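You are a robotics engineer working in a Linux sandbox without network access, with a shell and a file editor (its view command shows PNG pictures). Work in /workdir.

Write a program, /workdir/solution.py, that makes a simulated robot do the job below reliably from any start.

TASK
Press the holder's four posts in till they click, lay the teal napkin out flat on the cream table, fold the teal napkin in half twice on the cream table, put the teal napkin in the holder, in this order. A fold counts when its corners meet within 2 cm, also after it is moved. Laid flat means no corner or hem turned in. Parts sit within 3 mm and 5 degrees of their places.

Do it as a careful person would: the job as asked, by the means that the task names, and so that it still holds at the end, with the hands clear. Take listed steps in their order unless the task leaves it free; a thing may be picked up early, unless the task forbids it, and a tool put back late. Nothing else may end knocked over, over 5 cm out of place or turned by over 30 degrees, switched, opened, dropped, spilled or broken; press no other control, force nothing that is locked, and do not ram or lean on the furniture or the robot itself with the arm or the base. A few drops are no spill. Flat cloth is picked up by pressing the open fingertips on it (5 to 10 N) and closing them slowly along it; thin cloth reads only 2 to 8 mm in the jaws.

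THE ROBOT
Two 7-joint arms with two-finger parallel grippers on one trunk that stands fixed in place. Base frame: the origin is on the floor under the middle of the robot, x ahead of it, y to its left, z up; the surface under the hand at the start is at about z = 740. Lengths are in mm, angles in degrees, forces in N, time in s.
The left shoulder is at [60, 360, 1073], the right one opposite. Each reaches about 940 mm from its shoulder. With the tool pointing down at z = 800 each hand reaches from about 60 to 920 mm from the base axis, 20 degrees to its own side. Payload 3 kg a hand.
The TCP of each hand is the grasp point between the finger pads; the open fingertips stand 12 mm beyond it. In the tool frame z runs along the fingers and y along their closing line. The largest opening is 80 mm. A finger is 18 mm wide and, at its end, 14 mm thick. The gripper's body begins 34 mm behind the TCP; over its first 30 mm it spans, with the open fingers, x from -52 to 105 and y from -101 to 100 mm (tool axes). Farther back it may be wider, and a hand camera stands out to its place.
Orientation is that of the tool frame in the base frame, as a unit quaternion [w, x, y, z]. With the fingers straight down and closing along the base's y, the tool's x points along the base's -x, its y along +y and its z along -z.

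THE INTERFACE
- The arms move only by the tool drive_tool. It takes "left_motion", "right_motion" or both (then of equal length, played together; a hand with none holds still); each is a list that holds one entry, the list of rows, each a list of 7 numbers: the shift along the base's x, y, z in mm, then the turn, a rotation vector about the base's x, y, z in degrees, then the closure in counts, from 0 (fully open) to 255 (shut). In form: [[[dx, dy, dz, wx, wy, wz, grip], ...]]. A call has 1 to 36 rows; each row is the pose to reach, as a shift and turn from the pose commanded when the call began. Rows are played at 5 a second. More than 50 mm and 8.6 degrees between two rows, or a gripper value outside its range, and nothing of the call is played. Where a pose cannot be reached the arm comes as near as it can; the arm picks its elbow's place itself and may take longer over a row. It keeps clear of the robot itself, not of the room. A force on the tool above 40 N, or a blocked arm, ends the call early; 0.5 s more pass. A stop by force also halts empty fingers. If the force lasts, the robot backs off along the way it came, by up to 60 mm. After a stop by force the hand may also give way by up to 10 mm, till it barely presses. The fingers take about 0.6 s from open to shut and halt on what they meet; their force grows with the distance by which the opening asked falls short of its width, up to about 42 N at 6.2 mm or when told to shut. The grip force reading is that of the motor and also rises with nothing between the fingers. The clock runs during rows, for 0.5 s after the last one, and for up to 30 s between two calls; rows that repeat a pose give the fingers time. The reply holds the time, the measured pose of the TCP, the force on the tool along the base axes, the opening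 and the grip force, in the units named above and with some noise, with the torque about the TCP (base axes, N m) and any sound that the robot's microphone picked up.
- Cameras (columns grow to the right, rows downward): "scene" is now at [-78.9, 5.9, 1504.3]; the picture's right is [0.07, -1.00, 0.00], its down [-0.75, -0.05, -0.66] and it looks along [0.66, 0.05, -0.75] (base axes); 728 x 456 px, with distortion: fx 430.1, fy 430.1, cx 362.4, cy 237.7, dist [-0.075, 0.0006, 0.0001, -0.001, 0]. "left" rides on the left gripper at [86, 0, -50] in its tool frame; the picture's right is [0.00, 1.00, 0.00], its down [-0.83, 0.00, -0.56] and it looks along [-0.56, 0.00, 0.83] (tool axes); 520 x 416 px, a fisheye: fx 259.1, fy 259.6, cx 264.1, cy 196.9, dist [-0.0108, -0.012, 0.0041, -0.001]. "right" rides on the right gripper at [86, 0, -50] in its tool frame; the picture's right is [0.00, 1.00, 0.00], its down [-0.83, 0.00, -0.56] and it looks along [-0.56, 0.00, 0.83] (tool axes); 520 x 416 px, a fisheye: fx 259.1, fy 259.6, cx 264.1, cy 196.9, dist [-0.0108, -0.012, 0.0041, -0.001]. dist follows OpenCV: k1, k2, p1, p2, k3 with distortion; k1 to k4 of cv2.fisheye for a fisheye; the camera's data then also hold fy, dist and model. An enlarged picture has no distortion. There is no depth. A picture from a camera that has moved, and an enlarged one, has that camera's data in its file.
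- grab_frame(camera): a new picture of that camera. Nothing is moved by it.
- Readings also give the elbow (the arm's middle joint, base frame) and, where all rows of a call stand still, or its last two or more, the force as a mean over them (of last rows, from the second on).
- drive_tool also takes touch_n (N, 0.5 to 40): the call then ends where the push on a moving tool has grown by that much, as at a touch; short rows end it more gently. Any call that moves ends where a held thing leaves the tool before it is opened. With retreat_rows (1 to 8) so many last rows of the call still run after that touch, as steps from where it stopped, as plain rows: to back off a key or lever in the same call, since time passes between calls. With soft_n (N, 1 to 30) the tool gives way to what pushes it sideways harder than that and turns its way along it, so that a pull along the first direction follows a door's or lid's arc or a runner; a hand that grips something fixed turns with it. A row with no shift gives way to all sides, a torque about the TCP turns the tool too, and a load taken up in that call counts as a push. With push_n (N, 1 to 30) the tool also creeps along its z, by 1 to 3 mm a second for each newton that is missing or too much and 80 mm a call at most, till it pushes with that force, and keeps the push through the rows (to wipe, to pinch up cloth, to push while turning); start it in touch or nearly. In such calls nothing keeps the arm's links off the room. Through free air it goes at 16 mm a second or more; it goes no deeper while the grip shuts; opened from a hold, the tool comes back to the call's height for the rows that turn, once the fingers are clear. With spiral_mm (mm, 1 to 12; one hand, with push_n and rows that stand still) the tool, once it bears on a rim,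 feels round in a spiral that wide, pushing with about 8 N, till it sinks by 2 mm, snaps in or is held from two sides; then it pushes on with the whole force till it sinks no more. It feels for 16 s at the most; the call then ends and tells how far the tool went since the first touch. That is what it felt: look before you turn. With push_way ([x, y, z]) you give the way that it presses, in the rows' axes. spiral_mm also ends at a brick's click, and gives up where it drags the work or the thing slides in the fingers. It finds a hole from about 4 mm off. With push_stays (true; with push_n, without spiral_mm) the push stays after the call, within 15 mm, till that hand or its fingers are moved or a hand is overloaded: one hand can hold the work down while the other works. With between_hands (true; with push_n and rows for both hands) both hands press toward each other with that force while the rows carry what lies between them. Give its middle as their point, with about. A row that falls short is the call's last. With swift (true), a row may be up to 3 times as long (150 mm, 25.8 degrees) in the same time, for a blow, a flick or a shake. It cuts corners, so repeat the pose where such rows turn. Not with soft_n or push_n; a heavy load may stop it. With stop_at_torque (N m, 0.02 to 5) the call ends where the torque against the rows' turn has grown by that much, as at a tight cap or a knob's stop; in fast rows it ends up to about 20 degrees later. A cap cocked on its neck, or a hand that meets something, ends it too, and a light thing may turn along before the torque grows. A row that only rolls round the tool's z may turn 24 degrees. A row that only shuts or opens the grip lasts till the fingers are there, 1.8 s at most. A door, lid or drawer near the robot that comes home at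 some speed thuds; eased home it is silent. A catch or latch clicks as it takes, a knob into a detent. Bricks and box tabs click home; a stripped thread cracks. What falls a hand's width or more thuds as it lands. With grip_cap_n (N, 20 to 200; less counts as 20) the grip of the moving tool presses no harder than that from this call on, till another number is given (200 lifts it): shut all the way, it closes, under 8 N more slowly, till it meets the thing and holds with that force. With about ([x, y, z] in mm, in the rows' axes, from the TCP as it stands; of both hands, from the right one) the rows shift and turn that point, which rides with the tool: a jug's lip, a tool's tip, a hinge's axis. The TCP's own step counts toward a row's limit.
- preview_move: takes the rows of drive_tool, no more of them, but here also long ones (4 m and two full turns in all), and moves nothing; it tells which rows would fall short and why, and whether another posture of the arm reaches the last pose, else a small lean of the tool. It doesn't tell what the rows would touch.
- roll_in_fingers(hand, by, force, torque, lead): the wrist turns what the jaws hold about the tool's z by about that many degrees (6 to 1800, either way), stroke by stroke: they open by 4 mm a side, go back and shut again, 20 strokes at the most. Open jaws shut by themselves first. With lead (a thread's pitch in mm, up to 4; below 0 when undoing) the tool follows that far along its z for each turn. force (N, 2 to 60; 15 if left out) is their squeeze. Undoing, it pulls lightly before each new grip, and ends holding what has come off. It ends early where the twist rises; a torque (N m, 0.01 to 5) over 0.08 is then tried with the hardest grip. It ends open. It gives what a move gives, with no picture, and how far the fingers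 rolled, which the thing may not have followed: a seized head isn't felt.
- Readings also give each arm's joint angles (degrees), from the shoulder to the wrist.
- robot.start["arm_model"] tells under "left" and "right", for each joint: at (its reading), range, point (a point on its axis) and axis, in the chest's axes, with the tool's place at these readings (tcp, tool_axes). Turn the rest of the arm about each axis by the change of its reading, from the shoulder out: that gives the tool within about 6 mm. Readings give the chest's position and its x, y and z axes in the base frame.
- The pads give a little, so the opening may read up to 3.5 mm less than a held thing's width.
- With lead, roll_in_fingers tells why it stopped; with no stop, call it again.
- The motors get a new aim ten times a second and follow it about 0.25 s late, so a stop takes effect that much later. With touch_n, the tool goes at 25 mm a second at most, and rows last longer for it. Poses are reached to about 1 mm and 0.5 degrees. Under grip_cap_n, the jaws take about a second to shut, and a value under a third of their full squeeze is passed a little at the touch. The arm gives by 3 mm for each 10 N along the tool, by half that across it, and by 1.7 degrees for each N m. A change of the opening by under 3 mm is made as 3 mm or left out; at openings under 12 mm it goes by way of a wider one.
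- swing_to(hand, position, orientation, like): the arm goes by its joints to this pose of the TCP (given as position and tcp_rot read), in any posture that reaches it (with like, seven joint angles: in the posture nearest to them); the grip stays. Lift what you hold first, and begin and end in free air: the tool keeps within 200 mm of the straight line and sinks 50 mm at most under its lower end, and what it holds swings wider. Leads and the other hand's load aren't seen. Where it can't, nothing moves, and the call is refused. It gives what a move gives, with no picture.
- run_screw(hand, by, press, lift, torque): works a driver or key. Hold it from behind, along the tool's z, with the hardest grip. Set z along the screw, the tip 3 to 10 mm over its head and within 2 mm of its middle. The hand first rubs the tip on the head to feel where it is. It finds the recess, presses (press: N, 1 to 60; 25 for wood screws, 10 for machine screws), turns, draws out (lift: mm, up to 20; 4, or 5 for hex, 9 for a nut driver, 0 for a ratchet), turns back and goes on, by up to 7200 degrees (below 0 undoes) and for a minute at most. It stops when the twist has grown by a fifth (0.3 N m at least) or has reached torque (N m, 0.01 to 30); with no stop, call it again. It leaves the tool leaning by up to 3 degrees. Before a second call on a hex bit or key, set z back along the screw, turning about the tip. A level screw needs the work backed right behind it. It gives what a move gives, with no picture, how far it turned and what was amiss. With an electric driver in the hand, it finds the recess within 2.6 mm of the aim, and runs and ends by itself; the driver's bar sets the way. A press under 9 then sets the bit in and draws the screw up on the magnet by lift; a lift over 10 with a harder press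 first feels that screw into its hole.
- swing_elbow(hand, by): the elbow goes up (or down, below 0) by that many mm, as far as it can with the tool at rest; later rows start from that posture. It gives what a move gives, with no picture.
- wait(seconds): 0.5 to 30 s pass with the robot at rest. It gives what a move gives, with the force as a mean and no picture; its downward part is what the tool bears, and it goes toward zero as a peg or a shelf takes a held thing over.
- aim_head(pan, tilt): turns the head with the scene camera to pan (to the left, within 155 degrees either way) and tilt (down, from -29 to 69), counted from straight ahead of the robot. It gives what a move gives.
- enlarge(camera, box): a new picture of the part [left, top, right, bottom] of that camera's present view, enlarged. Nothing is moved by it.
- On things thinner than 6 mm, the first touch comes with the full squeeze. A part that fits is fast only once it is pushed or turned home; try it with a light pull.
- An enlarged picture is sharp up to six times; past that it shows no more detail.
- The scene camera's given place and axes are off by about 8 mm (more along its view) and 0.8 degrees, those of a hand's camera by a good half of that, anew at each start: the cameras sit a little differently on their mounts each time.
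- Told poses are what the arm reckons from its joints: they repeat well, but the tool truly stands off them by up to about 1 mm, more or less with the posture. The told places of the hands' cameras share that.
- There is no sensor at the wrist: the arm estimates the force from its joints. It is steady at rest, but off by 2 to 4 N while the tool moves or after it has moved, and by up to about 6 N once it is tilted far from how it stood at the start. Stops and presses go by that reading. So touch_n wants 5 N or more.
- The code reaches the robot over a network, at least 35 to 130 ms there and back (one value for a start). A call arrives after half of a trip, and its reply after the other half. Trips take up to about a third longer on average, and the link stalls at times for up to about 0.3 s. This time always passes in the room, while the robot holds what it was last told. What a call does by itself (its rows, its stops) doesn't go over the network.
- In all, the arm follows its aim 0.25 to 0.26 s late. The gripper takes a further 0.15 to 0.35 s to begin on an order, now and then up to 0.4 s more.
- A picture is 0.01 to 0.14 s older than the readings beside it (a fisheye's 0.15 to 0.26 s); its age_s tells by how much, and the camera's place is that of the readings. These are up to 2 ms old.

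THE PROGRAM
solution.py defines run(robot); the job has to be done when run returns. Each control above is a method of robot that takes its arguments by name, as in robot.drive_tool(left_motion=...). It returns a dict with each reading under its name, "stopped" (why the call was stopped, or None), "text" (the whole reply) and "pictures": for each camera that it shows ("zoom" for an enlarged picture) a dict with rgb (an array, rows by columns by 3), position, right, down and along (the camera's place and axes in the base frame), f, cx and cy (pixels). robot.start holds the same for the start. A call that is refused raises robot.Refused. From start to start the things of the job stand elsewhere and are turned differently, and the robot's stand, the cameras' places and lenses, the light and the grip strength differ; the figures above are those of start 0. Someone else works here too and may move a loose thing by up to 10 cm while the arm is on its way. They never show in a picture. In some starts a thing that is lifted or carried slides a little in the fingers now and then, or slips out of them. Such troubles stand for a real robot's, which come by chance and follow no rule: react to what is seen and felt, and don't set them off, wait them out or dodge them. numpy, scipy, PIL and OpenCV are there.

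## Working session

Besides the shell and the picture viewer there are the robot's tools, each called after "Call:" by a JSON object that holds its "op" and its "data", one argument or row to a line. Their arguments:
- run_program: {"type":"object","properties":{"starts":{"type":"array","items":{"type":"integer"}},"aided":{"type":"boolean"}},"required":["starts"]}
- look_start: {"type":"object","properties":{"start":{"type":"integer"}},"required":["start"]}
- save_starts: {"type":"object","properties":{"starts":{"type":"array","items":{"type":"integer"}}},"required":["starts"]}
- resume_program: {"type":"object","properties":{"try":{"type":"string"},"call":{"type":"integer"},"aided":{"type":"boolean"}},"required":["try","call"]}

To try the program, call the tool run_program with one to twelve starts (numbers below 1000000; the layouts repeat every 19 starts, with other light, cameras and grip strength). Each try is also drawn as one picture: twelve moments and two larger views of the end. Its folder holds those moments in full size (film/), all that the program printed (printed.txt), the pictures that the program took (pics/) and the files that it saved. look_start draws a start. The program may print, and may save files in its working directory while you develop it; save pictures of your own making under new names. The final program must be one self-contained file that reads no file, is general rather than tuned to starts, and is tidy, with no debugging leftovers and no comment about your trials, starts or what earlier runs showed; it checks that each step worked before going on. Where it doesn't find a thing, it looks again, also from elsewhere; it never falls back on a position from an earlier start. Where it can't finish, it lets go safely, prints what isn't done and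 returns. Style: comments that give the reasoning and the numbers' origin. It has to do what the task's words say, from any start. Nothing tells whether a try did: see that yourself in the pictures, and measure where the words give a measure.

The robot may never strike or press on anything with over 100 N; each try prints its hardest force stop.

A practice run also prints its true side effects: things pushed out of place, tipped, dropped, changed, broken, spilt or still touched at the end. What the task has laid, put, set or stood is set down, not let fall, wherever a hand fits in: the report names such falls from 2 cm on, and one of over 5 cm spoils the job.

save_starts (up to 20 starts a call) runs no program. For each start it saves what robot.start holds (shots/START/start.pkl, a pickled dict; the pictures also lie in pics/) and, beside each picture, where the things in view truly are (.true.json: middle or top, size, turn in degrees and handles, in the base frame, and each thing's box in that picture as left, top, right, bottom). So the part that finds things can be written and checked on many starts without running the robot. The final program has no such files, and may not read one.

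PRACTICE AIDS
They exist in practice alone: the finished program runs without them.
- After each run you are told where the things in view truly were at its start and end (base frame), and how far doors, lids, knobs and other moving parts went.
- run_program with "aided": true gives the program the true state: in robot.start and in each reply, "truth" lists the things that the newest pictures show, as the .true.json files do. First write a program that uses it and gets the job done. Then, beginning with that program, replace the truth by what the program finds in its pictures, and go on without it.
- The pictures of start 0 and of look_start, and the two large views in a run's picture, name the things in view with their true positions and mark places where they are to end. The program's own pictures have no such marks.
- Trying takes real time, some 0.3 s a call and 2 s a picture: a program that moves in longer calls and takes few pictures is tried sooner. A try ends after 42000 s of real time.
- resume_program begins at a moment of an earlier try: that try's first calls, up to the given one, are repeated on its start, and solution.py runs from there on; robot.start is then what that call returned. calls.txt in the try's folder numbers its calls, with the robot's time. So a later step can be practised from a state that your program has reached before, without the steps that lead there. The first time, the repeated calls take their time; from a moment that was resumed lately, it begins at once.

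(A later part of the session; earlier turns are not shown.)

```bash
cd /workdir; /tmp/fl.sh runs/093_* | fold -w 230; which gcc g++ cc clang; python3 -c "import numba" ; python3 -c "import mujoco"; python3 -c "import torch"; nproc; free -g
```

```text
== runs/093_start19
0.2 [tips-] 0.32 [tips] 0.44 [tips-] 0.46 [tipl] 0.31 [tipl] 0.33 [tips-] 0.51 [tips] BLK sh 0.88 s0b:0.92 [tips-] 0.85 s0b:0.86 [hem] FLIP 0.62 [tips-] 0.75 [hem] 0.94 s0b:0.96 [hem-] 0.95 s0b:0.96 [hem] FLIP 0.79 s0b:0.79 [tips-
] 0.92 s0b:0.92 [hem] 0.89 s0b:0.91 [tips-] 0.92 s0b:0.92 [hem-] FLIP 0.81 s0b:0.82 [tips] 0.93 s0b:0.93 [hem-] 0.96 s0b:0.96 [hem] FLIP end:0.64 
== runs/093_start20
0.18 [tipl] 0.27 [tips-] 0.58 [tips] BLK sh BLK sh BLK sh BLK sh 0.87 s0b:0.87 [hem-] 0.9 s0b:0.91 [hem] 0.9 s0b:0.88 [hem-] 0.89 s0b:0.91 [hem] 0.88 s0b:0.9 [hem-] sh sh sh sh sh 0.95 s0b:0.97 FLAT fold_first:0.51 mis21 0.51 [tip
l] 0.37 [tipl] 
== runs/093_start21
0.19 [tipl] 0.31 [tips-] 0.43 [tips] BLK sh 0.35 [tips-] 0.47 [tips] 0.93 s0b:0.94 [hem-] 0.95 s0b:0.96 [tips] 0.29 [tips-] 0.54 [tipl] 0.39 [tips-] 0.37 [tips-] 0.42 [tipl] 0.34 [tipl] 0.33 [tipl] 0.33 [tips-] 0.6 [tipl] 0.5 [tip
s-] 0.56 [tips-] 0.55 [tipl] 0.32 [tips-] end:0.39 
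== runs/093_start22
0.18 [tips] 0.22 [tipl] 
== runs/093_start24
0.18 [tips-] 0.54 [tips] 0.84 s0b:0.84 [hem-] 0.98 s0b:0.98 [hem] FLIP 0.88 s0b:0.88 [tips-] 0.96 s0b:0.96 [hem-] FLIP 0.84 s0b:0.84 [tips] 0.88 s0b:0.89 [hem-] 0.96 s0b:0.98 [hem] FLIP 0.87 s0b:0.87 [tips-] 0.93 s0b:0.94 [hem-] F
LIP 0.85 s0b:0.85 [tips] 0.92 s0b:0.92 [hem-] 0.99 s0b:0.99 [tips-] 0.97 s0b:0.97 [tips] 0.92 s0b:0.93 [hem] FLIP 0.85 s0b:0.85 [tips-] 0.96 s0b:0.96 [hem-] FLIP 0.85 s0b:0.85 [hem] 0.99 s0b:0.99 FLAT fold_first:0.51 mis8 fold_sec
ond:0.26 mis16 fetched:0.26 loaded:0.25 end:0.26 
== runs/093_start26
0.18 [tips-] 0.3 [tips-] 0.52 [tipl] 0.42 [tipl] 0.34 [tipl] 0.32 [tipl] 0.29 [tipl] 0.39 [tipl] 0.35 [tipl] 0.37 [tips-] 0.48 [tipl] 0.43 [tipl] 0.47 [tipl] 0.4 [tipl] 0.29 [tipl] 0.33 [tips-] 0.46 [tips-] 0.34 [tips-] 0.41 [tips
-] 0.38 [tips] end:0.6 
== runs/093_start27
0.16 [tipl] 
== runs/093_start30
0.2 [tips] 0.59 [tips-] 0.93 s0b:0.93 [hem] 0.98 s0b:0.98 FLAT fold_first:0.5 mis18 0.5 [tipl] 0.33 [tips-] 0.26 [tips] 0.34 [tips-] 0.34 [tips-] 0.37 [tips-] 0.35 [tips] 0.74 [hem-] 0.93 s0b:0.95 [hem] FLIP 0.84 s0b:0.86 [hem-] 0
.9 s0b:0.91 [hem] 0.96 s0b:0.96 [hem-] 0.96 s0b:0.96 [hem] 0.97 s0b:0.97 FLAT fold_first:0.49 mis12 fold_second:0.26 mis17 0.26 [tips] 0.47 [tips-] 0.85 s0b:0.86 [hem] 0.97 s0b:0.97 FLAT fold_first:0.51 mis10 fold_second:0.26 mis1
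7 fetched:0.26 loaded:0.24 end:0.24 
== runs/093_start32
0.13 [tipl] 0.33 [tipl] 0.21 [tipl] 0.39 [tips-] 0.3 [tips] 0.43 [tips-] 0.81 s0b:0.81 [hem] 0.96 s0b:0.96 [hem-] 0.95 s0b:0.95 [hem] 0.97 s0b:0.97 FLAT fold_first:0.49 mis16 fold_second:0.26 mis20 0.26 [tips] 0.54 [tips-] 0.91 s0
b:0.91 [hem] 0.91 s0b:0.91 [hem-] 0.84 s0b:0.85 [tips] 0.88 s0b:0.88 [hem-] 0.89 s0b:0.9 [hem-] 0.91 s0b:0.91 [hem] 0.83 s0b:0.87 [hem-] 0.96 s0b:0.96 [tips] 0.95 s0b:0.95 [hem-] 0.97 s0b:0.98 FLAT fold_first:0.48 mis7 fold_second
:0.26 mis43 0.26 [tipl] 0.2 [tipl] 0.26 [tipl] 0.32 [tipl] 0.26 [tips] sh sh sh sh BLK sh BLK sh BLK sh BLK sh SD BLK sh BLK sh BLK sh BLK sh BLK 
== runs/093_start34
0.23 [tipl] 0.27 [tipl] 0.29 [tipl] 0.18 [tipl] 
== runs/093_start35
0.14 [tipl] BLK sh BLK sh BLK sh BLK sh 0.26 [tipl] 0.32 [tipl] 0.3 [tipl] 0.39 [tipl] BLK sh 
== runs/093_start36
0.2 [tips] 0.33 [tips-] 0.73 [hem-] 0.93 s0b:0.93 [hem] 0.99 s0b:0.99 FLAT fold_first:0.51 mis15 fold_second:0.25 mis22 0.25 [tips] 0.39 [tips-] 0.54 [tips-] 0.81 s0b:0.82 [tips] 0.79 s0b:0.79 [tips-] 0.79 s0b:0.8 [tips] 0.81 s0b:
0.82 [hem-] 0.82 s0b:0.83 [tips] 0.81 s0b:0.81 [hem-] 0.84 s0b:0.88 [hem] 0.86 s0b:0.87 [hem-] 0.96 s0b:0.96 FLAT BLK sh BLK sh BLK sh BLK sh SD fold_first:0.61 mis128 0.61 [tips] 0.77 s0b:0.77 [hem-] 0.97 s0b:0.97 FLAT fold_first
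:0.48 mis27 0.48 [tips] 0.47 [tips-] 0.47 [tips-] 0.51 [tips] 0.55 [tips-] 0.83 s0b:0.84 [hem] 0.97 s0b:0.97 [hem-] 0.95 s0b:0.97 [hem] 0.98 s0b:0.98 [hem-] FLIP 0.88 s0b:0.88 [hem] 0.96 s0b:0.96 [tips-] 0.95 s0b:0.95 [hem] 0.83 s
0b:0.86 [tips-] 0.85 s0b:0.85 [hem-] 0.82 s0b:0.78 [hem] 0.9 s0b:0.94 [hem-] 0.96 s0b:0.97 [tips] 0.84 s0b:0.84 [tips-] 0.96 s0b:0.97 [hem] FLIP 0.83 s0b:0.83 [hem-] end:0.86 
2
               total        used        free      shared  buff/cache   available
Mem:               3           0           3           0           0           3
Swap:              0           0           0which: no gcc in (/usr/local/sbin:/usr/local/bin:/usr/sbin:/usr/bin:/sbin:/bin)
which: no g++ in (/usr/local/sbin:/usr/local/bin:/usr/sbin:/usr/bin:/sbin:/bin)
which: no cc in (/usr/local/sbin:/usr/local/bin:/usr/sbin:/usr/bin:/sbin:/bin)
which: no clang in (/usr/local/sbin:/usr/local/bin:/usr/sbin:/usr/bin:/sbin:/bin)
Traceback (most recent call last):
  File "<string>", line 1, in <module>
    import numba
ModuleNotFoundError: No module named 'numba'
Traceback (most recent call last):
  File "<string>", line 1, in <module>
    import torch
ModuleNotFoundError: No module named 'torch'
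```

```bash
cd /workdir; python3 /tmp/top.py 7 260 093_start19:6..33; cp v/a.png v/a1.png; python3 /tmp/top.py 7 260 093_start24:1..35; cp v/a.png v/a2.png
```

```text
(no output)
```

View /workdir/v/a1.png

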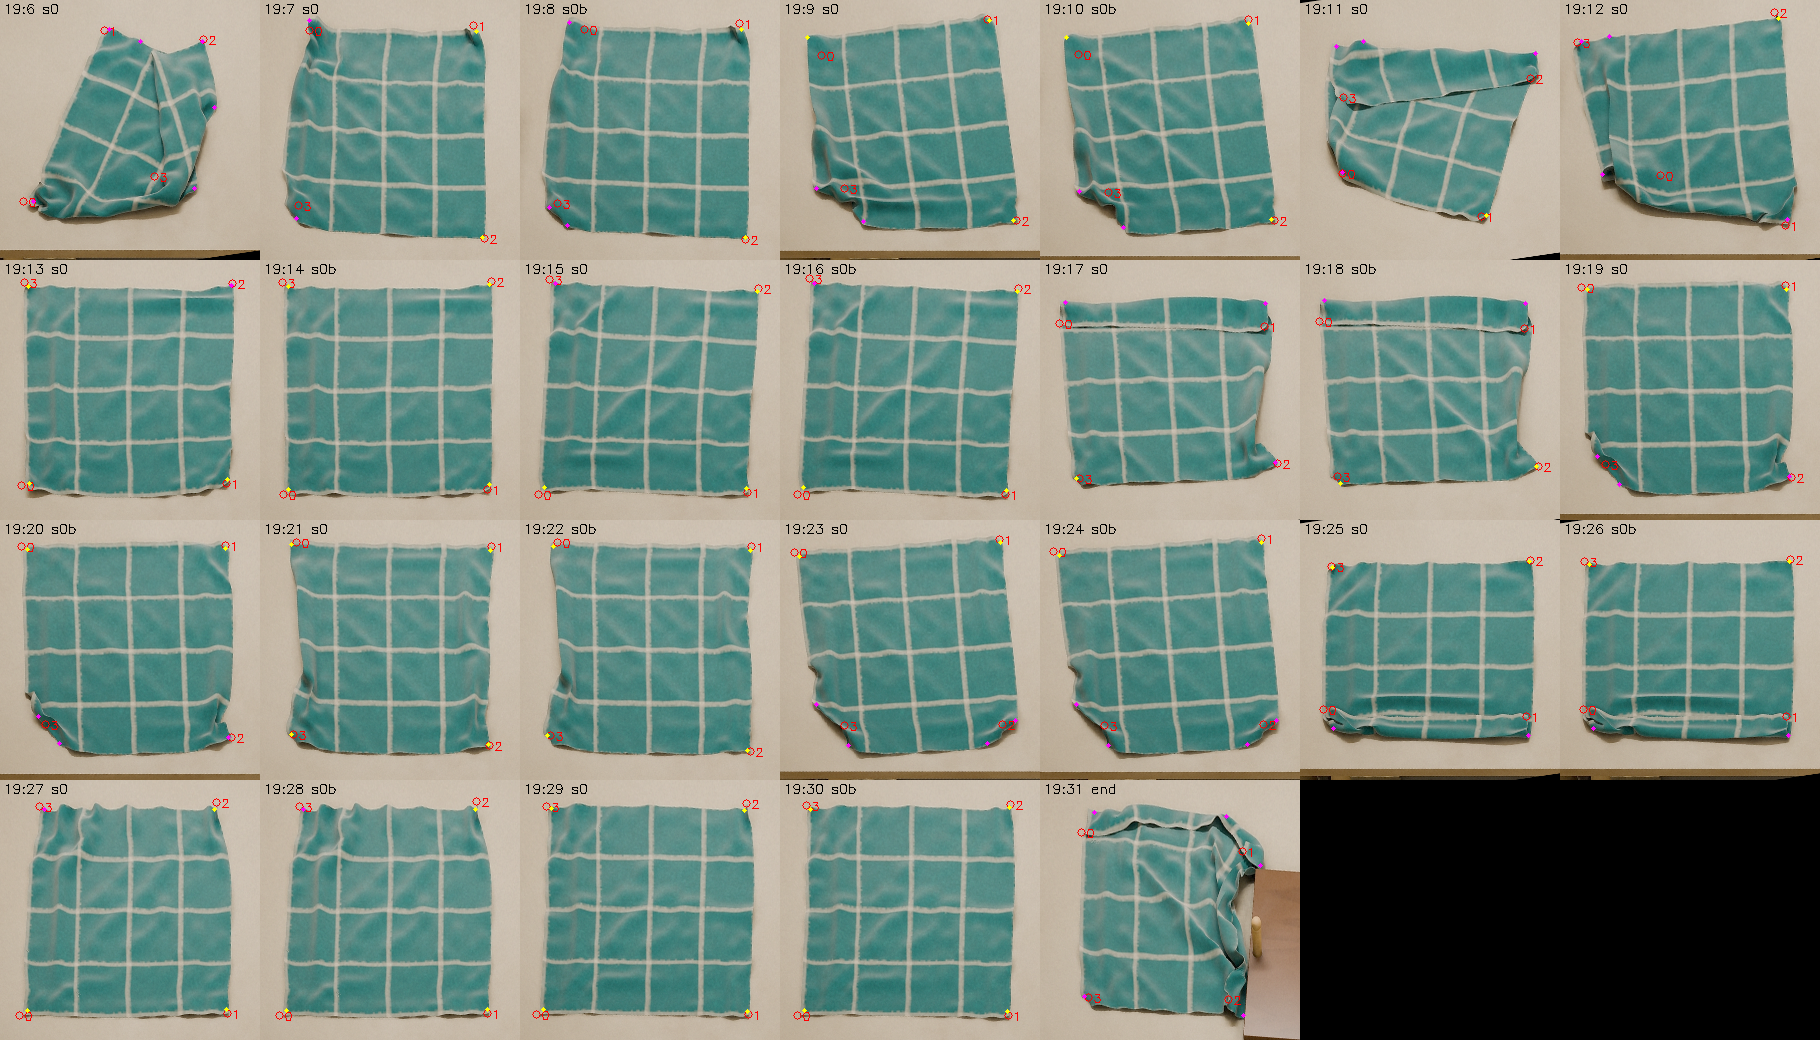

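View /workdir/v/a2.png

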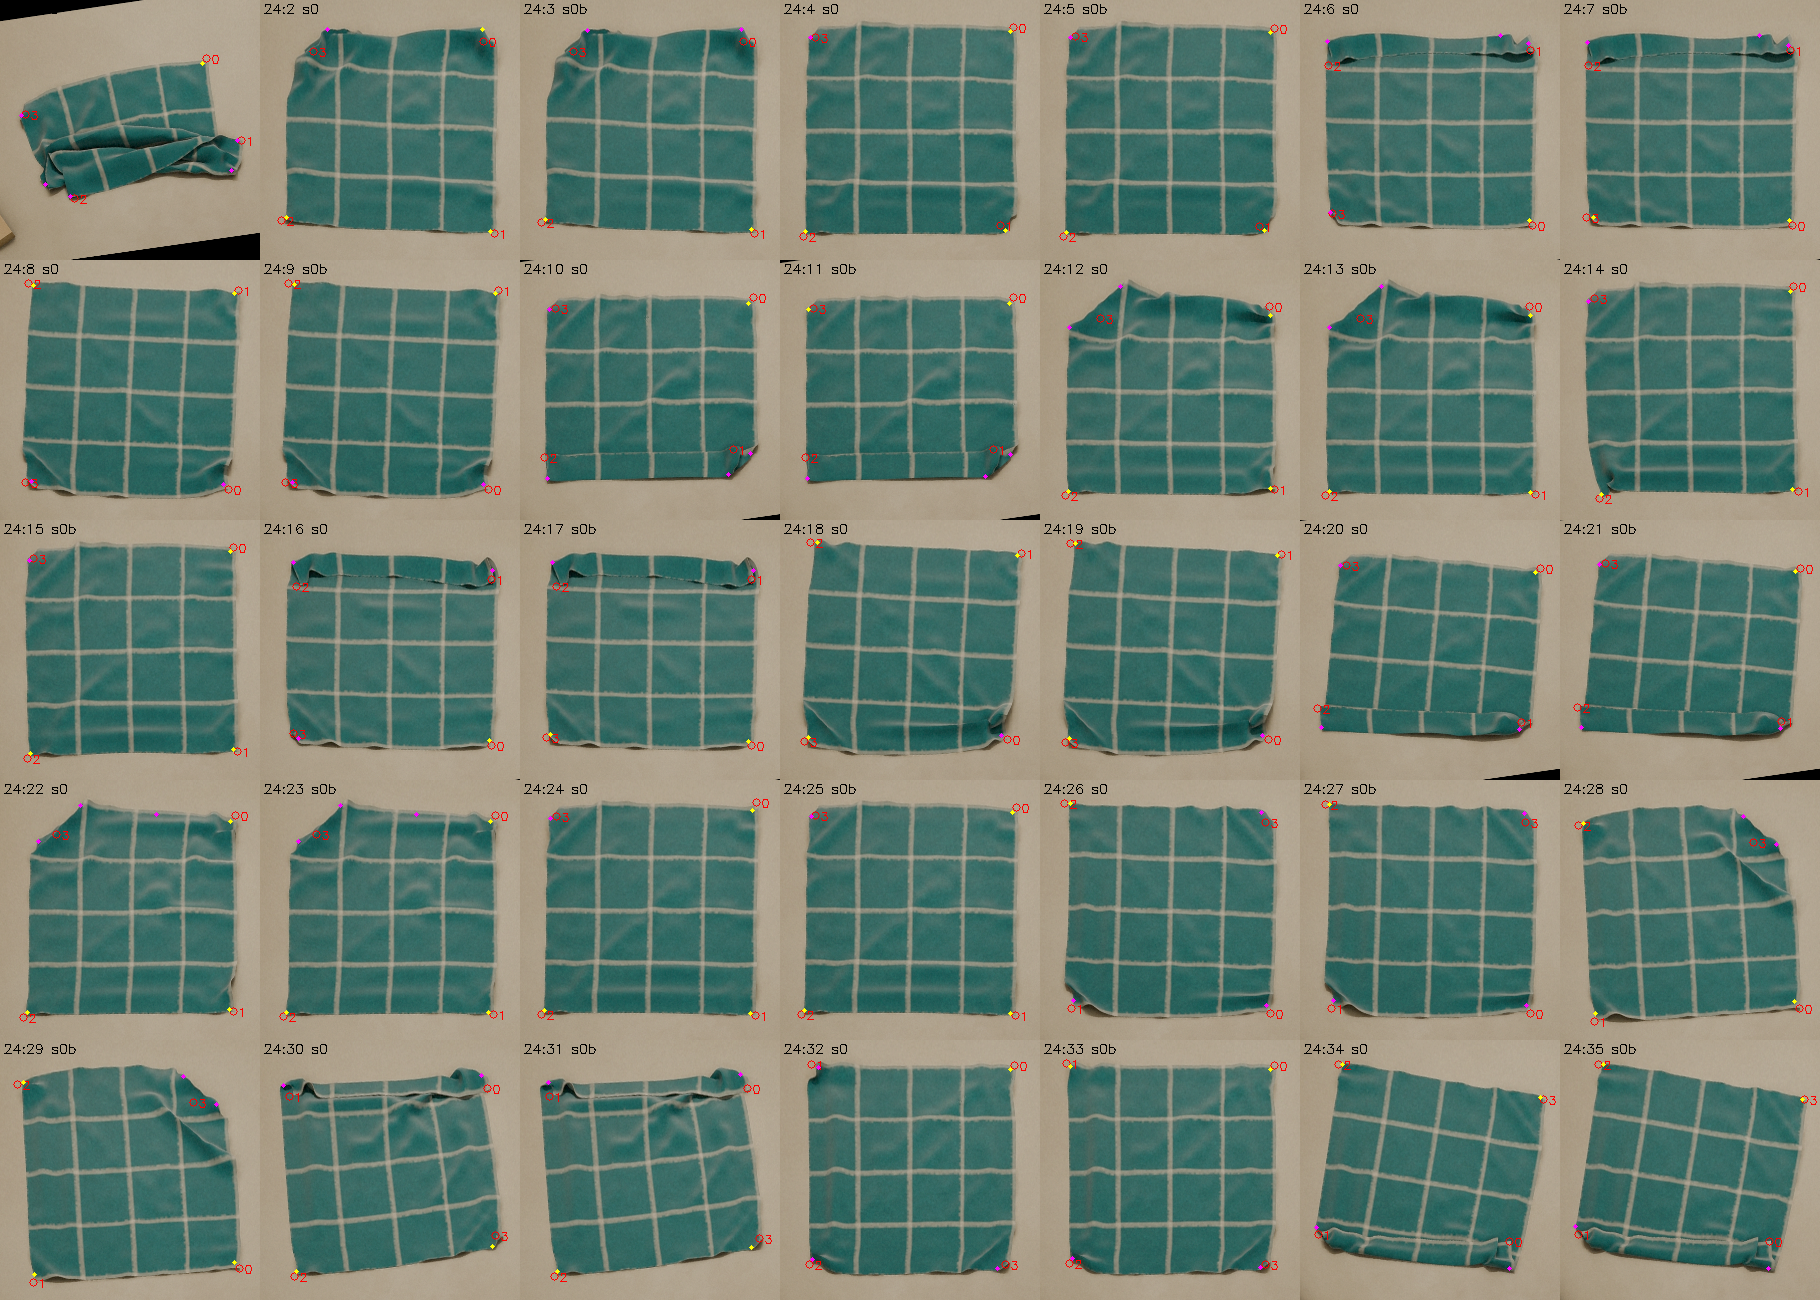

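```bash
cd /workdir; grep -E "^SEE|corner|blunt|^ move|flipped|FLAT" runs/093_start24/log.txt | cut -c1-170 | sed -n 4,75p; echo; grep -E "^SEE|corner|blunt|^ move|flipped|FLAT" runs/093_start19/log.txt | cut -c1-170 | sed -n 34,52p;  grep -E "^SEE|corner|blunt|^ move|flipped|FLAT" runs/093_start19/log.txt | cut -c1-170 | tail -12; cat /tmp/seq.py /tmp/crop.py
```

```text
 move tips 1 {'left': array([537, 237]), 'right': array([624, -34])}
SEE s0 [683.  93.  90.] 357 350 fill 0.924 cell 0.01 area 115 C 3 | open 0.84 top 766 hems 332 366 299 294 diag 469 440 z [741 741 748 744] t 547
  corner right [507 -80] (array([504, -87]), np.float64(19.0)) c1 out 7 z 1
  corner right [504 -87] (array([504, -86]), np.float64(19.5)) c1 out -0 z 1
  corner left [530 270] (array([521, 277]), np.float64(16.0)) c2 out 12 z 8
  corner left [521 277] (array([520, 277]), np.float64(16.5)) c2 out 1 z 5
SEE s0b [684.  93.  90.] 357 351 fill 0.923 cell 0.0 area 116 C 2 | open 0.84 top 766 hems 332 366 300 294 diag 469 440 z [741 741 745 744] t 589
 blunt [] tucks 0
 move hem -1 {'left': array([531, 238]), 'right': array([516, -49])}
SEE s0 [625.  67.  90.] 364 363 fill 0.963 cell 0.83 area 127 C 3 | open 0.98 top 749 hems 344 348 351 347 diag 518 463 z [744 741 741 741] t 633
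  corner right [ 796 -108] (array([ 799, -113]), np.float64(25.5)) c0 out 8 z 4
  corner right [ 799 -113] (array([ 798, -112]), np.float64(27.0)) c0 out 3 z 3
  corner right [ 447 -100] (array([ 442, -102]), np.float64(23.0)) c1 out -13 z 1
  corner right [ 442 -102] (array([ 443, -101]), np.float64(23.0)) c1 out -18 z 1
  corner left [785 240] (array([794, 239]), np.float64(39.0)) c3 out -4 z 1
  corner left [794 239] (array([794, 239]), np.float64(40.5)) c3 out -9 z 1
  corner left [446 248] (array([438, 253]), np.float64(16.5)) c2 out 9 z 1
  corner left [438 253] (array([437, 254]), np.float64(15.5)) c2 out 0 z 1
SEE s0b [625.  67.  90.] 364 364 fill 0.963 cell 0.81 area 127 C 3 | open 0.98 top 748 hems 346 344 351 349 diag 518 463 z [743 741 741 741] t 714
 blunt [array([794, 239])] tucks 1
 move hem 1 {'left': array([448, 215]), 'right': array([450, -65])}
 flipped
SEE s0 [696.  71.  90.] 369 338 fill 0.946 cell 0.48 area 118 C 1 | open 0.88 top 756 hems 298 357 271 351 diag 460 448 z [741 752 742 752] t 757
  corner right [ 534 -106] (array([ 526, -108]), np.float64(24.0)) c0 out 9 z 1
  corner right [ 526 -108] (array([ 526, -109]), np.float64(23.5)) c0 out 2 z 1
  corner left [549 246] (array([533, 244]), np.float64(40.5)) c3 out 2 z 12
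  corner left [533 244] (array([530, 248]), np.float64(33.0)) c3 out 6 z 14
SEE s0b [696.  71.  90.] 369 338 fill 0.949 cell 0.48 area 118 C 2 | open 0.88 top 756 hems 298 357 280 361 diag 460 462 z [741 752 742 754] t 800
 blunt [array([530, 248])] tucks 1
 move tips -1 {'left': array([573, 206]), 'right': array([554, -86])}
SEE s0 [590.  70.  -3.] 364 364 fill 0.951 cell 0.68 area 126 C 2 | open 0.96 top 757 hems 341 368 358 353 diag 504 500 z [741 749 741 754] t 860
  corner right [ 757 -115] (array([ 756, -117]), np.float64(22.0)) c1 out 3 z 9
  corner right [ 756 -117] (array([ 756, -116]), np.float64(24.0)) c1 out 2 z 9
  corner left [772 238] (array([775, 245]), np.float64(14.0)) c2 out 9 z 1
  corner left [775 245] (array([775, 245]), np.float64(14.5)) c2 out 1 z 1
SEE s0b [590.  70.  -3.] 364 364 fill 0.952 cell 0.68 area 126 C 2 | open 0.96 top 757 hems 341 368 358 353 diag 504 500 z [741 749 741 754] t 893
 blunt [] tucks 1
 move hem -1 {'left': array([767, 204]), 'right': array([754, -82])}
 flipped
SEE s0 [577.  74. -90.] 363 318 fill 0.956 cell 0.0 area 110 C 1 | open 0.84 top 759 hems 267 331 262 349 diag 461 398 z [741 741 742 741] t 934
  corner right [ 728 -100] (array([ 735, -105]), np.float64(21.5)) c0 out 13 z 1
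  corner right [ 735 -105] (array([ 734, -105]), np.float64(21.5)) c0 out 5 z 1
  corner left [717 248] (array([725, 246]), np.float64(40.0)) c3 out -6 z 1
  corner left [725 246] (array([726, 249]), np.float64(38.5)) c3 out -6 z 1
SEE s0b [578.  74. -89.] 364 316 fill 0.961 cell 0.0 area 110 C 2 | open 0.84 top 759 hems 268 331 262 352 diag 461 402 z [741 741 742 741] t 983
 blunt [array([726, 249])] tucks 0
 move tips 1 {'left': array([683, 218]), 'right': array([710, -80])}
SEE s0 [704.  85.  -1.] 367 363 fill 0.908 cell 0.56 area 121 C 3 | open 0.88 top 762 hems 323 369 309 297 diag 489 423 z [743 745 741 751] t 1042
  corner right [529 -93] (array([524, -98]), np.float64(15.0)) c1 out 8 z 5
  corner right [524 -98] (array([ 518, -100]), np.float64(16.0)) c1 out 6 z 1
  corner left [524 262] (array([516, 269]), np.float64(14.5)) c2 out 10 z 1
  corner left [516 269] (array([516, 269]), np.float64(16.5)) c2 out -1 z 1
SEE s0b [704.  84.  -0.] 367 364 fill 0.91 cell 0.56 area 121 C 3 | open 0.89 top 762 hems 329 371 309 297 diag 489 429 z [743 741 741 751] t 1085
 blunt [] tucks 0
 move hem -1 {'left': array([527, 228]), 'right': array([526, -60])}
SEE s0 [626.  76.   1.] 365 363 fill 0.951 cell 0.43 area 126 C 3 | open 0.96 top 759 hems 353 349 351 349 diag 499 493 z [747 741 741 741] t 1129
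  corner right [ 450 -105] (array([ 446, -113]), np.float64(18.5)) c1 out 9 z 1
  corner right [ 446 -113] (array([ 446, -112]), np.float64(18.5)) c1 out 1 z 1
  corner right [ 797 -101] (array([ 800, -101]), np.float64(28.5)) c0 out 5 z 7
  corner right [ 800 -101] (array([ 798, -101]), np.float64(29.5)) c0 out 3 z 6
  corner left [442 230] (array([436, 236]), np.float64(20.5)) c2 out 8 z 1
  corner left [436 236] (array([435, 256]), np.float64(14.5)) c2 out 16 z 1
  corner left [780 253] (array([791, 252]), np.float64(38.5)) c3 out -3 z 1
  corner left [791 252] (array([792, 252]), np.float64(39.0)) c3 out -9 z 1
SEE s0b [626.  76.   1.] 365 363 fill 0.963 cell 0.82 area 128 C 3 | open 0.98 top 749 hems 354 370 351 349 diag 514 493 z [746 741 741 741] t 1211
 blunt [array([ 798, -101]), array([792, 252])] tucks 1
 move hem 1 {'left': array([447, 217]), 'right': array([453, -72])}
 flipped
SEE s0 [704.  78.  88.] 368 337 fill 0.95 cell 0.49 area 118 C 1 | open 0.87 top 766 hems 284 343 266 349 diag 444 440 z [741 750 744 752] t 1253
  corner right [542 -98] (array([ 535, -101]), np.float64(25.5)) c0 out 8 z 1
  corner right [ 535 -101] (array([ 535, -101]), np.float64(25.0)) c0 out 2 z 1
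  corner left [546 239] (array([543, 253]), np.float64(38.0)) c3 out 5 z 12

SEE s0 [579. 191. -83.] 344 340 fill 0.829 cell 0.09 area 97 C 1 | open 0.75 top 779 hems 228 347 330 248 diag 323 454 z [741 747 754 754] t 998
 move hem 1 {'left': array([725, 338]), 'right': array([757,  75])}
SEE s0 [650. 140.  -0.] 363 360 fill 0.942 cell 0.68 area 123 C 3 | open 0.94 top 760 hems 351 352 359 351 diag 512 487 z [756 750 745 754] t 1048
  corner right [830 -38] (array([831, -41]), np.float64(15.0)) c2 out 2 z 5
  corner right [831 -41] (array([834, -41]), np.float64(15.0)) c2 out 3 z 5
  corner right [491 -31] (array([484, -29]), np.float64(29.0)) c1 out 6 z 10
  corner right [484 -29] (array([474, -35]), np.float64(25.0)) c1 out 14 z 9
  corner left [829 315] (array([822, 319]), np.float64(34.5)) c3 out -4 z 14
  corner left [822 319] (array([823, 320]), np.float64(29.5)) c3 out 3 z 13
  corner left [485 314] (array([471, 315]), np.float64(20.5)) c0 out 15 z 16
  corner left [471 315] (array([470, 320]), np.float64(25.0)) c0 out 10 z 1
SEE s0b [650. 138.   1.] 365 361 fill 0.956 cell 0.78 area 126 C 4 | open 0.96 top 753 hems 359 366 362 359 diag 519 503 z [741 749 746 753] t 1137
 blunt [array([823, 320])] tucks 0
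 move hem -1 {'left': array([479, 282]), 'right': array([486,  -4])}
SEE s0 [612. 139.  87.] 364 363 fill 0.945 cell 0.61 area 125 C 3 | open 0.95 top 754 hems 367 359 361 364 diag 526 500 z [741 749 746 754] t 1181
  corner right [784 -49] (array([783, -51]), np.float64(15.0)) c2 out 1 z 6
  corner right [783 -51] (array([783, -50]), np.float64(15.0)) c2 out 1 z 6
  corner right [437 -30] (array([429, -29]), np.float64(24.5)) c1 out 9 z 9
  corner right [429 -29] (array([426, -29]), np.float64(24.5)) c1 out 5 z 9
  corner right [789 -31] (array([794, -35]), np.float64(17.0)) c2 out 7 z 12
  corner right [443 -30] (array([436, -30]), np.float64(23.0)) c1 out 9 z 8
  corner right [436 -30] (array([436, -29]), np.float64(24.5)) c1 out 4 z 8
  corner left [799 313] (array([792, 311]), np.float64(37.5)) c3 out -6 z 15
  corner left [792 311] (array([793, 313]), np.float64(37.0)) c3 out 3 z 15
  corner left [447 326] (array([442, 334]), np.float64(20.5)) c0 out 16 z 4
  corner left [442 334] (array([441, 333]), np.float64(21.0)) c0 out 7 z 4
SEE s0b [624. 142.  89.] 365 363 fill 0.958 cell 0.81 area 127 C 4 | open 0.96 top 755 hems 370 363 352 356 diag 518 500 z [744 748 752 755] t 1993
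 blunt [array([793, 313])] tucks 1
 move hem 1 {'left': array([450, 292]), 'right': array([448,   2])}
 flipped
SEE end [678. 179.  -5.] 323 281 fill 0.859 cell 0.06 area 78 C 1 | open 0.64 top 777 hems 268 240 237 262 diag 380 329 z [748 769 776 741] t 2117
import sys,pickle,cv2,numpy as np
# usage: seq.py run tags(comma) cols scale [from..to]  : pictures in order of taking
run,tags,cols,sc=sys.argv[1],sys.argv[2].split(','),int(sys.argv[3]),float(sys.argv[4]); out=[]
for r in run.split(','):
  D=[d for d in pickle.load(open(f'/workdir/runs/{r}/seen.pkl','rb')) if d['tag'] in tags]
  if len(sys.argv)>5:
    a,b=sys.argv[5].split('..'); D=D[int(a):int(b)+1]
  for d in D:
    im=d['picture']['rgb'][...,::-1]
    if d['camera']!='scene': im=im[:350,40:480]
    im=cv2.resize(im,(int(440*sc),int(350*sc)),interpolation=cv2.INTER_AREA)
    im=np.clip(255*(im/255.)**.6,0,255).astype(np.uint8)
    cv2.putText(im,f"{r.split('start')[1]} {d['tag']} {d['camera'][0]}",(3,13),0,.45,(0,0,255),1); out.append(im)
while len(out)%cols: out.append(out[0]*0)
cv2.imwrite('/workdir/v/a.png',np.vstack([np.hstack(out[k:k+cols]) for k in range(0,len(out),cols)]))
import sys,pickle,cv2,numpy as np
# usage: crop.py cols scale x0,y0,x1,y1 run:tag:cam[:i] ...
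cols,sc=int(sys.argv[1]),float(sys.argv[2]); x0,y0,x1,y1=map(int,sys.argv[3].split(',')); out=[]
for a in sys.argv[4:]:
    run,tags,cam,*i=a.split(':')
    for tag in tags.split(','):
        D=[d for d in pickle.load(open(f'/workdir/runs/{run}/seen.pkl','rb')) if d['tag']==tag and d['camera'][0] in cam]
        for d in ([D[int(k)] for k in i[0].split(',')] if i else D):
            im=d['picture']['rgb'][y0:y1,x0:x1,::-1]; im=cv2.resize(im,None,fx=sc,fy=sc,interpolation=cv2.INTER_AREA if sc<1 else cv2.INTER_CUBIC)
            im=np.clip(255*(im/255.)**.6,0,255).astype(np.uint8)
            cv2.putText(im,f"{run[:3]}.{run.split('start')[1]} {tag} {d['camera'][0]}",(3,13),0,.45,(0,0,255),1); out.append(im)
while len(out)%cols: out.append(out[0]*0)
cv2.imwrite('/workdir/v/a.png',np.vstack([np.hstack(out[k:k+cols]) for k in range(0,len(out),cols)]))
```

```bash
cd /workdir; cat > /tmp/cor.py <<'E'
import sys,pickle,cv2,numpy as np
sys.path.insert(0,'/workdir/src')
from dev import load_mod
m=load_mod()
# usage: cor.py cols run k [tag] : close-ups of true corner k in hand pictures
cols,run,K=int(sys.argv[1]),sys.argv[2],int(sys.argv[3]); tags=(sys.argv[4] if len(sys.argv)>4 else 'corner').split(','); out=[]; n=0
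for d in pickle.load(open(f'/workdir/runs/{run}/seen.pkl','rb')):
    n+=d['camera']=='scene'
    if d['tag'] not in tags or d['camera']=='scene' or not d['truth']: continue
    v=m.View(d['picture'],d['mount']); c=np.array(d['truth']['own_corners'][K],float)
    if m.dist(c[:2],v.eye[:2])>170: continue
    u=v.project(c[None])[0]; 
    im=cv2.getRectSubPix(np.ascontiguousarray(v.rgb[...,::-1]),(90,90),tuple(map(float,u))); im=cv2.resize(im,(250,250),interpolation=cv2.INTER_CUBIC)
    im=np.clip(255*(im/255.)**.6,0,255).astype(np.uint8); cv2.circle(im,(125,125),2,(0,0,255),-1)
    cv2.putText(im,f"after {n-1} z{c[2]-740:.0f}",(3,13),0,.45,(0,0,255),1); out.append(im)
while len(out)%cols: out.append(out[0]*0)
cv2.imwrite('/workdir/v/a.png',np.vstack([np.hstack(out[k:k+cols]) for k in range(0,len(out),cols)]))
E
python3 /tmp/cor.py 7 093_start24 3; cp v/a.png v/a1.png; python3 /tmp/cor.py 7 093_start19 3; cp v/a.png v/a2.png
```

```text
(no output)
```

View /workdir/v/a1.png

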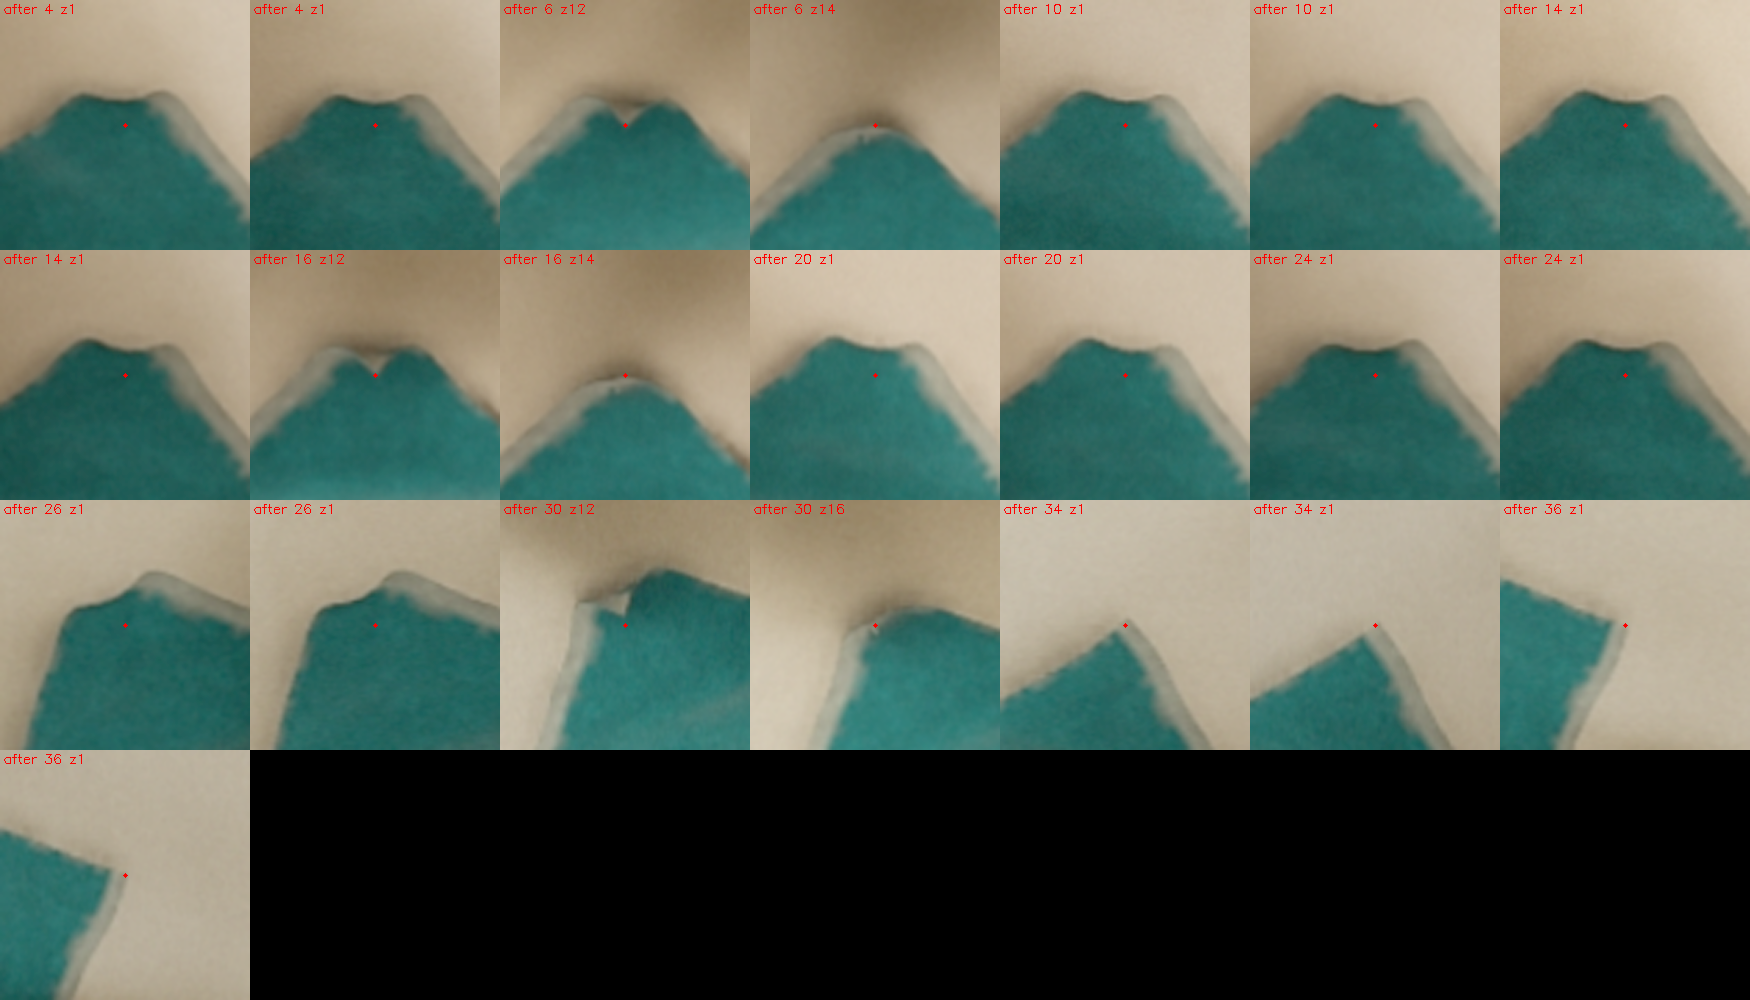

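View /workdir/v/a2.png

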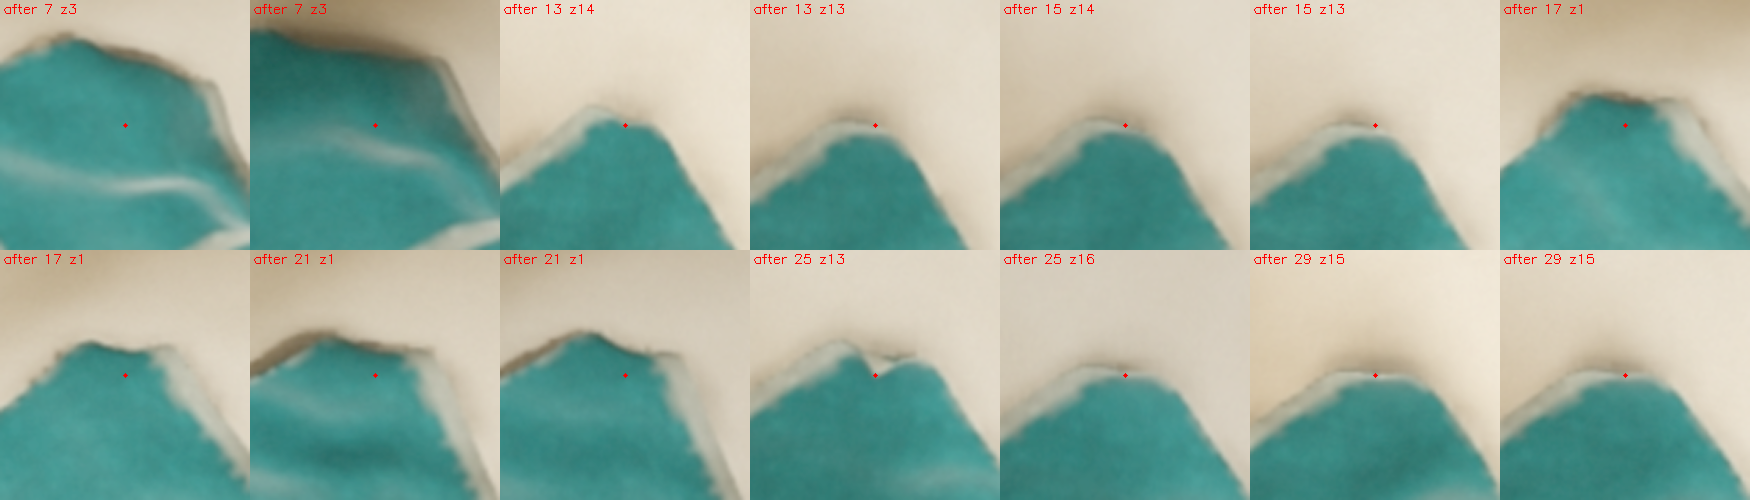

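```bash
cd /workdir; for f in src/z15.py src/z16.py src/z17.py src/z20.py; do echo "== $f"; cat $f | cut -c1-260; done; ls runs | sed 's/_start/ /' | awk '{a[$1]=a[$1]" "$2} END{for(k in a) print k":"a[k]}' | sort | tr '\n' ';'; grep -l -i "nudge\|hold [0-9]* s\|iron" runs/*/log.txt | head -20
```

```text
== src/z15.py
def stretch_out(n,o):
    room,hands,rig=n.room,n.hands,n.rig; C=corners(rig)
    if C is None: return
    i=0 if dist(C[0],C[2])<dist(C[1],C[3]) else 1
    a,b=sorted((C[i,:2],C[i+2,:2]),key=lambda c:-c[1]); u=unit(a-b)
    pinches={'left':Pinch(a-45*u,0,0.0,slack=60),'right':Pinch(b+45*u,0,0.0,slack=60)}
    poses=hands.plan(pinches,lambda hold:[hold.poses(hold.middle,800,hold.angle)])
    if not poses or not hands.hover(pinches,poses): return log('  no stretch')
    rig.go({h:p.moved(30*UP) for h,p in poses.items()},speed=150); rig.go({h:p.moved(10*UP) for h,p in poses.items()},speed=40)
    hands.press(5,poses); hands.work_jaws(0.0,{h:SIDE[h]*u*16 for h in HANDS},8,push_n=5,push_way=STRAIGHT_DOWN)
    rig.look('left'); log('  stretched',[rig.force(h) for h in HANDS],told(rig))
    hands.shift(40*UP,speed=80)
def run(robot):
    room=Room(robot); rig=room.rig
    try:
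        if not (room.survey() or room.survey()): raise Trouble('holes')
        Posts(room).run(); log('posts done',rig.now['time_s'])
        n=Napkin(room); n.clear_lane(); k=K(room); log('layout',k)
        for i in range(13):
            o=n.see('s0')
            if n.is_flat(o): break
            n.open_further(o)
        else: raise Trouble('not flat')
        log('FLAT after',i)
        if k%3==0: rig.wait(30); o=n.see('waited')
        if k%3==1: stretch_out(n,o); o=n.see('stretched')
        n.fold_first(o) or n.fold_first(n.see('again')); o=n.see('s1')
        C=corners(rig); d=sorted(dist(C[j],C[j-1]) for j in range(4))
        if d[1]>17: n.lay_again(o,np.array([max(575,n.near+215),n.lane-20]),-50,160); o=n.see('s1b')
        n.fold_second(o) or n.fold_second(n.see('again')); o=n.see('s2')
        for v in (0,1):
            VAR[0]=v; n.lay_again(o,np.array([575.,165.]),0,75); o=n.see('s2'+'hr'[v])
        VAR[0]=0; n.fetch_holder(); n.load(n.see('fetched')); n.see('s3',HOLDER_Z+6)
    except Trouble as e: print('trouble',e)
    if room.home is not None: room.slide_holder(room.home)
    room.park()
== src/z16.py
def peek(room,tag,k):
    rig=room.rig; room.park(); v=room.look('scene'); C=corners(rig); c=C[k]
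    z=rig.enlarge(v,[at(c[:2]+d,c[2]+h) for d in rectangle(130,130) for h in (0,30)]); log(tag,C[k],told(rig))
def brush(n,a,b,push=5):
    H,rig=n.hands,n.rig
    for hand in HANDS:
        pinches={hand:Pinch(a,angle_of(b-a),0.0,slack=90)}
        poses=H.plan(pinches,lambda hold:[hold.poses(b,760,hold.angle)])
        if poses: break
    H.hover(pinches,poses); rig.go({h:p.moved(30*UP) for h,p in poses.items()},speed=150); rig.go({h:p.moved(10*UP) for h,p in poses.items()},speed=40)
    return hand,poses[hand]
def run(robot):
    room=Room(robot); restore(room); rig=room.rig; n=Napkin(room); H=n.hands; n.lane=186
    o=n.see('s0'); peek(room,'tuck',1)
    far=sorted((t for t in o.tips if t.place[0]>650 and t.true),key=lambda t:-t.place[1])
    hang=H.draw_taut
    def look_hang(*a):
        hang(*a); v=room.look('scene'); C=corners(rig); rig.enlarge(v,[C[1]+d for d in ((0,-70,-40),(0,70,90))]); log('hanging',C,told(rig))
    H.draw_taut=look_hang
    n.spread(o,n.hem_pinches(far[0],far[1],np.array([-1.,0])),0,-1)
    o=n.see('flipped')
    for k in (1,0,3): peek(room,'flipped',k)
    C=corners(rig)[:,:2]; out=unit(C[1]-C[3]); K=C[1]
    hand,pose=brush(n,K-45*out,K+45*out)
    rig.go({hand:pose.moved(4.5*UP)},speed=30); log('at',rig.pose(hand),rig.force(hand))
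    rig.go({hand:pose.moved(at(55*out,4.5))},speed=40); log('brushed',rig.pose(hand),rig.force(hand))
    H.shift(40*UP,speed=80); o=n.see('brushed'); peek(room,'brushed',1)
    C=corners(rig)[:,:2]; K=C[1]
    hand,pose=brush(n,K-14*out,K+45*out); H.press(10,[hand]); rig.wait(3); H.shift(40*UP,speed=80); o=n.see('pressed'); peek(room,'pressed',1)
== src/z17.py
def run(robot):
    room=Room(robot); restore(room); rig=room.rig
    for splay,gap in ((0,146),(0,140),(7,140),(13,140),(7,128),(13,128),(20,128)):
        room.park(); s=f'splay {splay} gap {gap}: '
        for x,y,z,a in ((600,165,920,0),(640,165,800,0),(520,165,950,0),(430,165,950,0),(370,165,950,0),(460,140,950,20),(600,-20,950,0),(480,-140,950,0),(650,-140,850,0)):
            l=left_of(heading(a))
            r=rig.go({h:Pose(at(np.array([x,y])+SIDE[h]*gap/2*l,z),a-SIDE[h]*90,-SIDE[h]*splay*l) for h in HANDS},speed=150)
            s+=f" {rig.now['left_elbow'][1]:.0f}/{rig.now['right_elbow'][1]:.0f}"+('!' if r['stopped'] else '')
        log(s)
    room.park()
== src/z20.py
def look(n,hand):
    n.rig.look(hand); return corners(n.rig)
def nudge(n,hand,top,low,move,depth,inset=25,jaws=0.0):
    room,rig=n.room,n.rig; C=look(n,hand); T,B=C[top,:2],C[low,:2]
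    mid=C[:,:2].mean(0); o=n.o; inward=unit(-(o.side(angle_of(T-mid)-0)[0])+np.array(n.cre))
    p=T+inset*inward; pose=room.pose_at(hand,at(p,TOUCH_Z+20))
    room.travel(hand,pose,opening=jaws,rest=1); room.settle(hand,pose)
    e=B-T if move is None else np.array(move,float)
    rig.go({hand:pose.at_height(TOUCH_Z+depth)},speed=20,rest=2); F=rig.force(hand)
    rig.go({hand:pose.at_height(TOUCH_Z+depth).moved(at(e,0))},speed=15,rest=1); z=rig.pose(hand).p[2]-TOUCH_Z
    rig.go({hand:rig.pose(hand).moved(20*UP)},speed=40); rig.go({hand:rig.pose(hand).at_height(TRAVEL_Z)},rest=1)
    D=look(n,hand)
    log('N',hand,'depth',depth,'z %.1f F %.1f'%(z,F[2]),'e',e.round(),'top',(D[top]-C[top]).round(),'low',(D[low]-C[low]).round(),'gap',(D[low]-D[top])[:2].round(),'others',[(D[k]-C[k])[:2].round().tolist() for k in range(4) if k not in(top,low)])
def run(robot):
    room=Room(robot); restore(room); rig=room.rig; n=Napkin(room); n.o=n.see('x')
    n.cre=n.o.side(-50)[0]
    C=corners(rig); pairs={}
    for top in (0,1):
        low=min((2,3),key=lambda k:dist(C[k],C[top])); pairs['left' if C[top,1]>C[:,1].mean() else 'right']=(top,low)
    for hand in HANDS:
        room.park([OTHER[hand]]); room.travel(hand,room.pose_at(hand,at(C[pairs[hand][0]],TRAVEL_Z)),rest=1)
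        for depth in (3.0,1.5,0.0):
            nudge(n,hand,*pairs[hand],None,depth)
        a=left_of(n.cre)
        for depth,move in ((1.5,12*a),(1.5,-12*a),(1.5,12*n.cre),(1.5,-12*n.cre)):
            nudge(n,hand,*pairs[hand],move,depth)
        n.see('x')
002: 1;003: 0;004: 0;005: 18 5 9;006: 0 17 18 2 24 7;007: 0 18 24 7;008: 7;009: 0 18 5 7;010: 0 1 15 16 17 18 5 7;011: 1 15 17 32 5 7;012: 32;013: 1 15 32 7;014: 15;015: 1 13 15 17 5 7;016: 0 11 14 16 2 4 7 9;017: 0 11 14 16 4 7;018: 9;019: 9;020: 9;021: 9;022: 9;023: 9;024: 9;025: 9;026: 9;027: 9;028: 9;029: 9;030: 9;031: 9;032: 9;033: 9;034: 9;035: 9;036: 9;037: 9;038: 9;039: 9;040: 9;041: 9;042: 9;043: 0 1 10 11 13 2 3 4 5 6 7 8;044: 7;045: 7;046: 7;047: 7;048: 7;049: 7;050: 7;051: 7;052: 0 1 10 11 13 17 2 3 4 5 6 8;053: 0;054: 9;055: 0 1 10 11 15 2 4 5 6 7 8 9;056: 11;057: 11;058: 11;059: 11;060: 11;061: 11;062: 11;063: 11;064: 11;065: 11;066: 11;067: 11;068: 11;069: 11;070: 11;071: 11;072: 11;073: 11;074: 11;075: 11;076: 11;077: 11;078: 11;079: 11;080: 11;081: 11;082: 11;083: 11;084: 11;085: 11;086: 17;087: 17;088: 11;089: 2 8;090: 8;091: 13;092: 13;093: 19 20 21 22 24 26 27 30 32 34 35 36;runs/055_start0/log.txt
runs/055_start1/log.txt
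runs/055_start10/log.txt
runs/055_start11/log.txt
runs/055_start2/log.txt
runs/055_start4/log.txt
runs/055_start5/log.txt
runs/055_start6/log.txt
runs/065_start11/log.txt
runs/069_start11/log.txt
```

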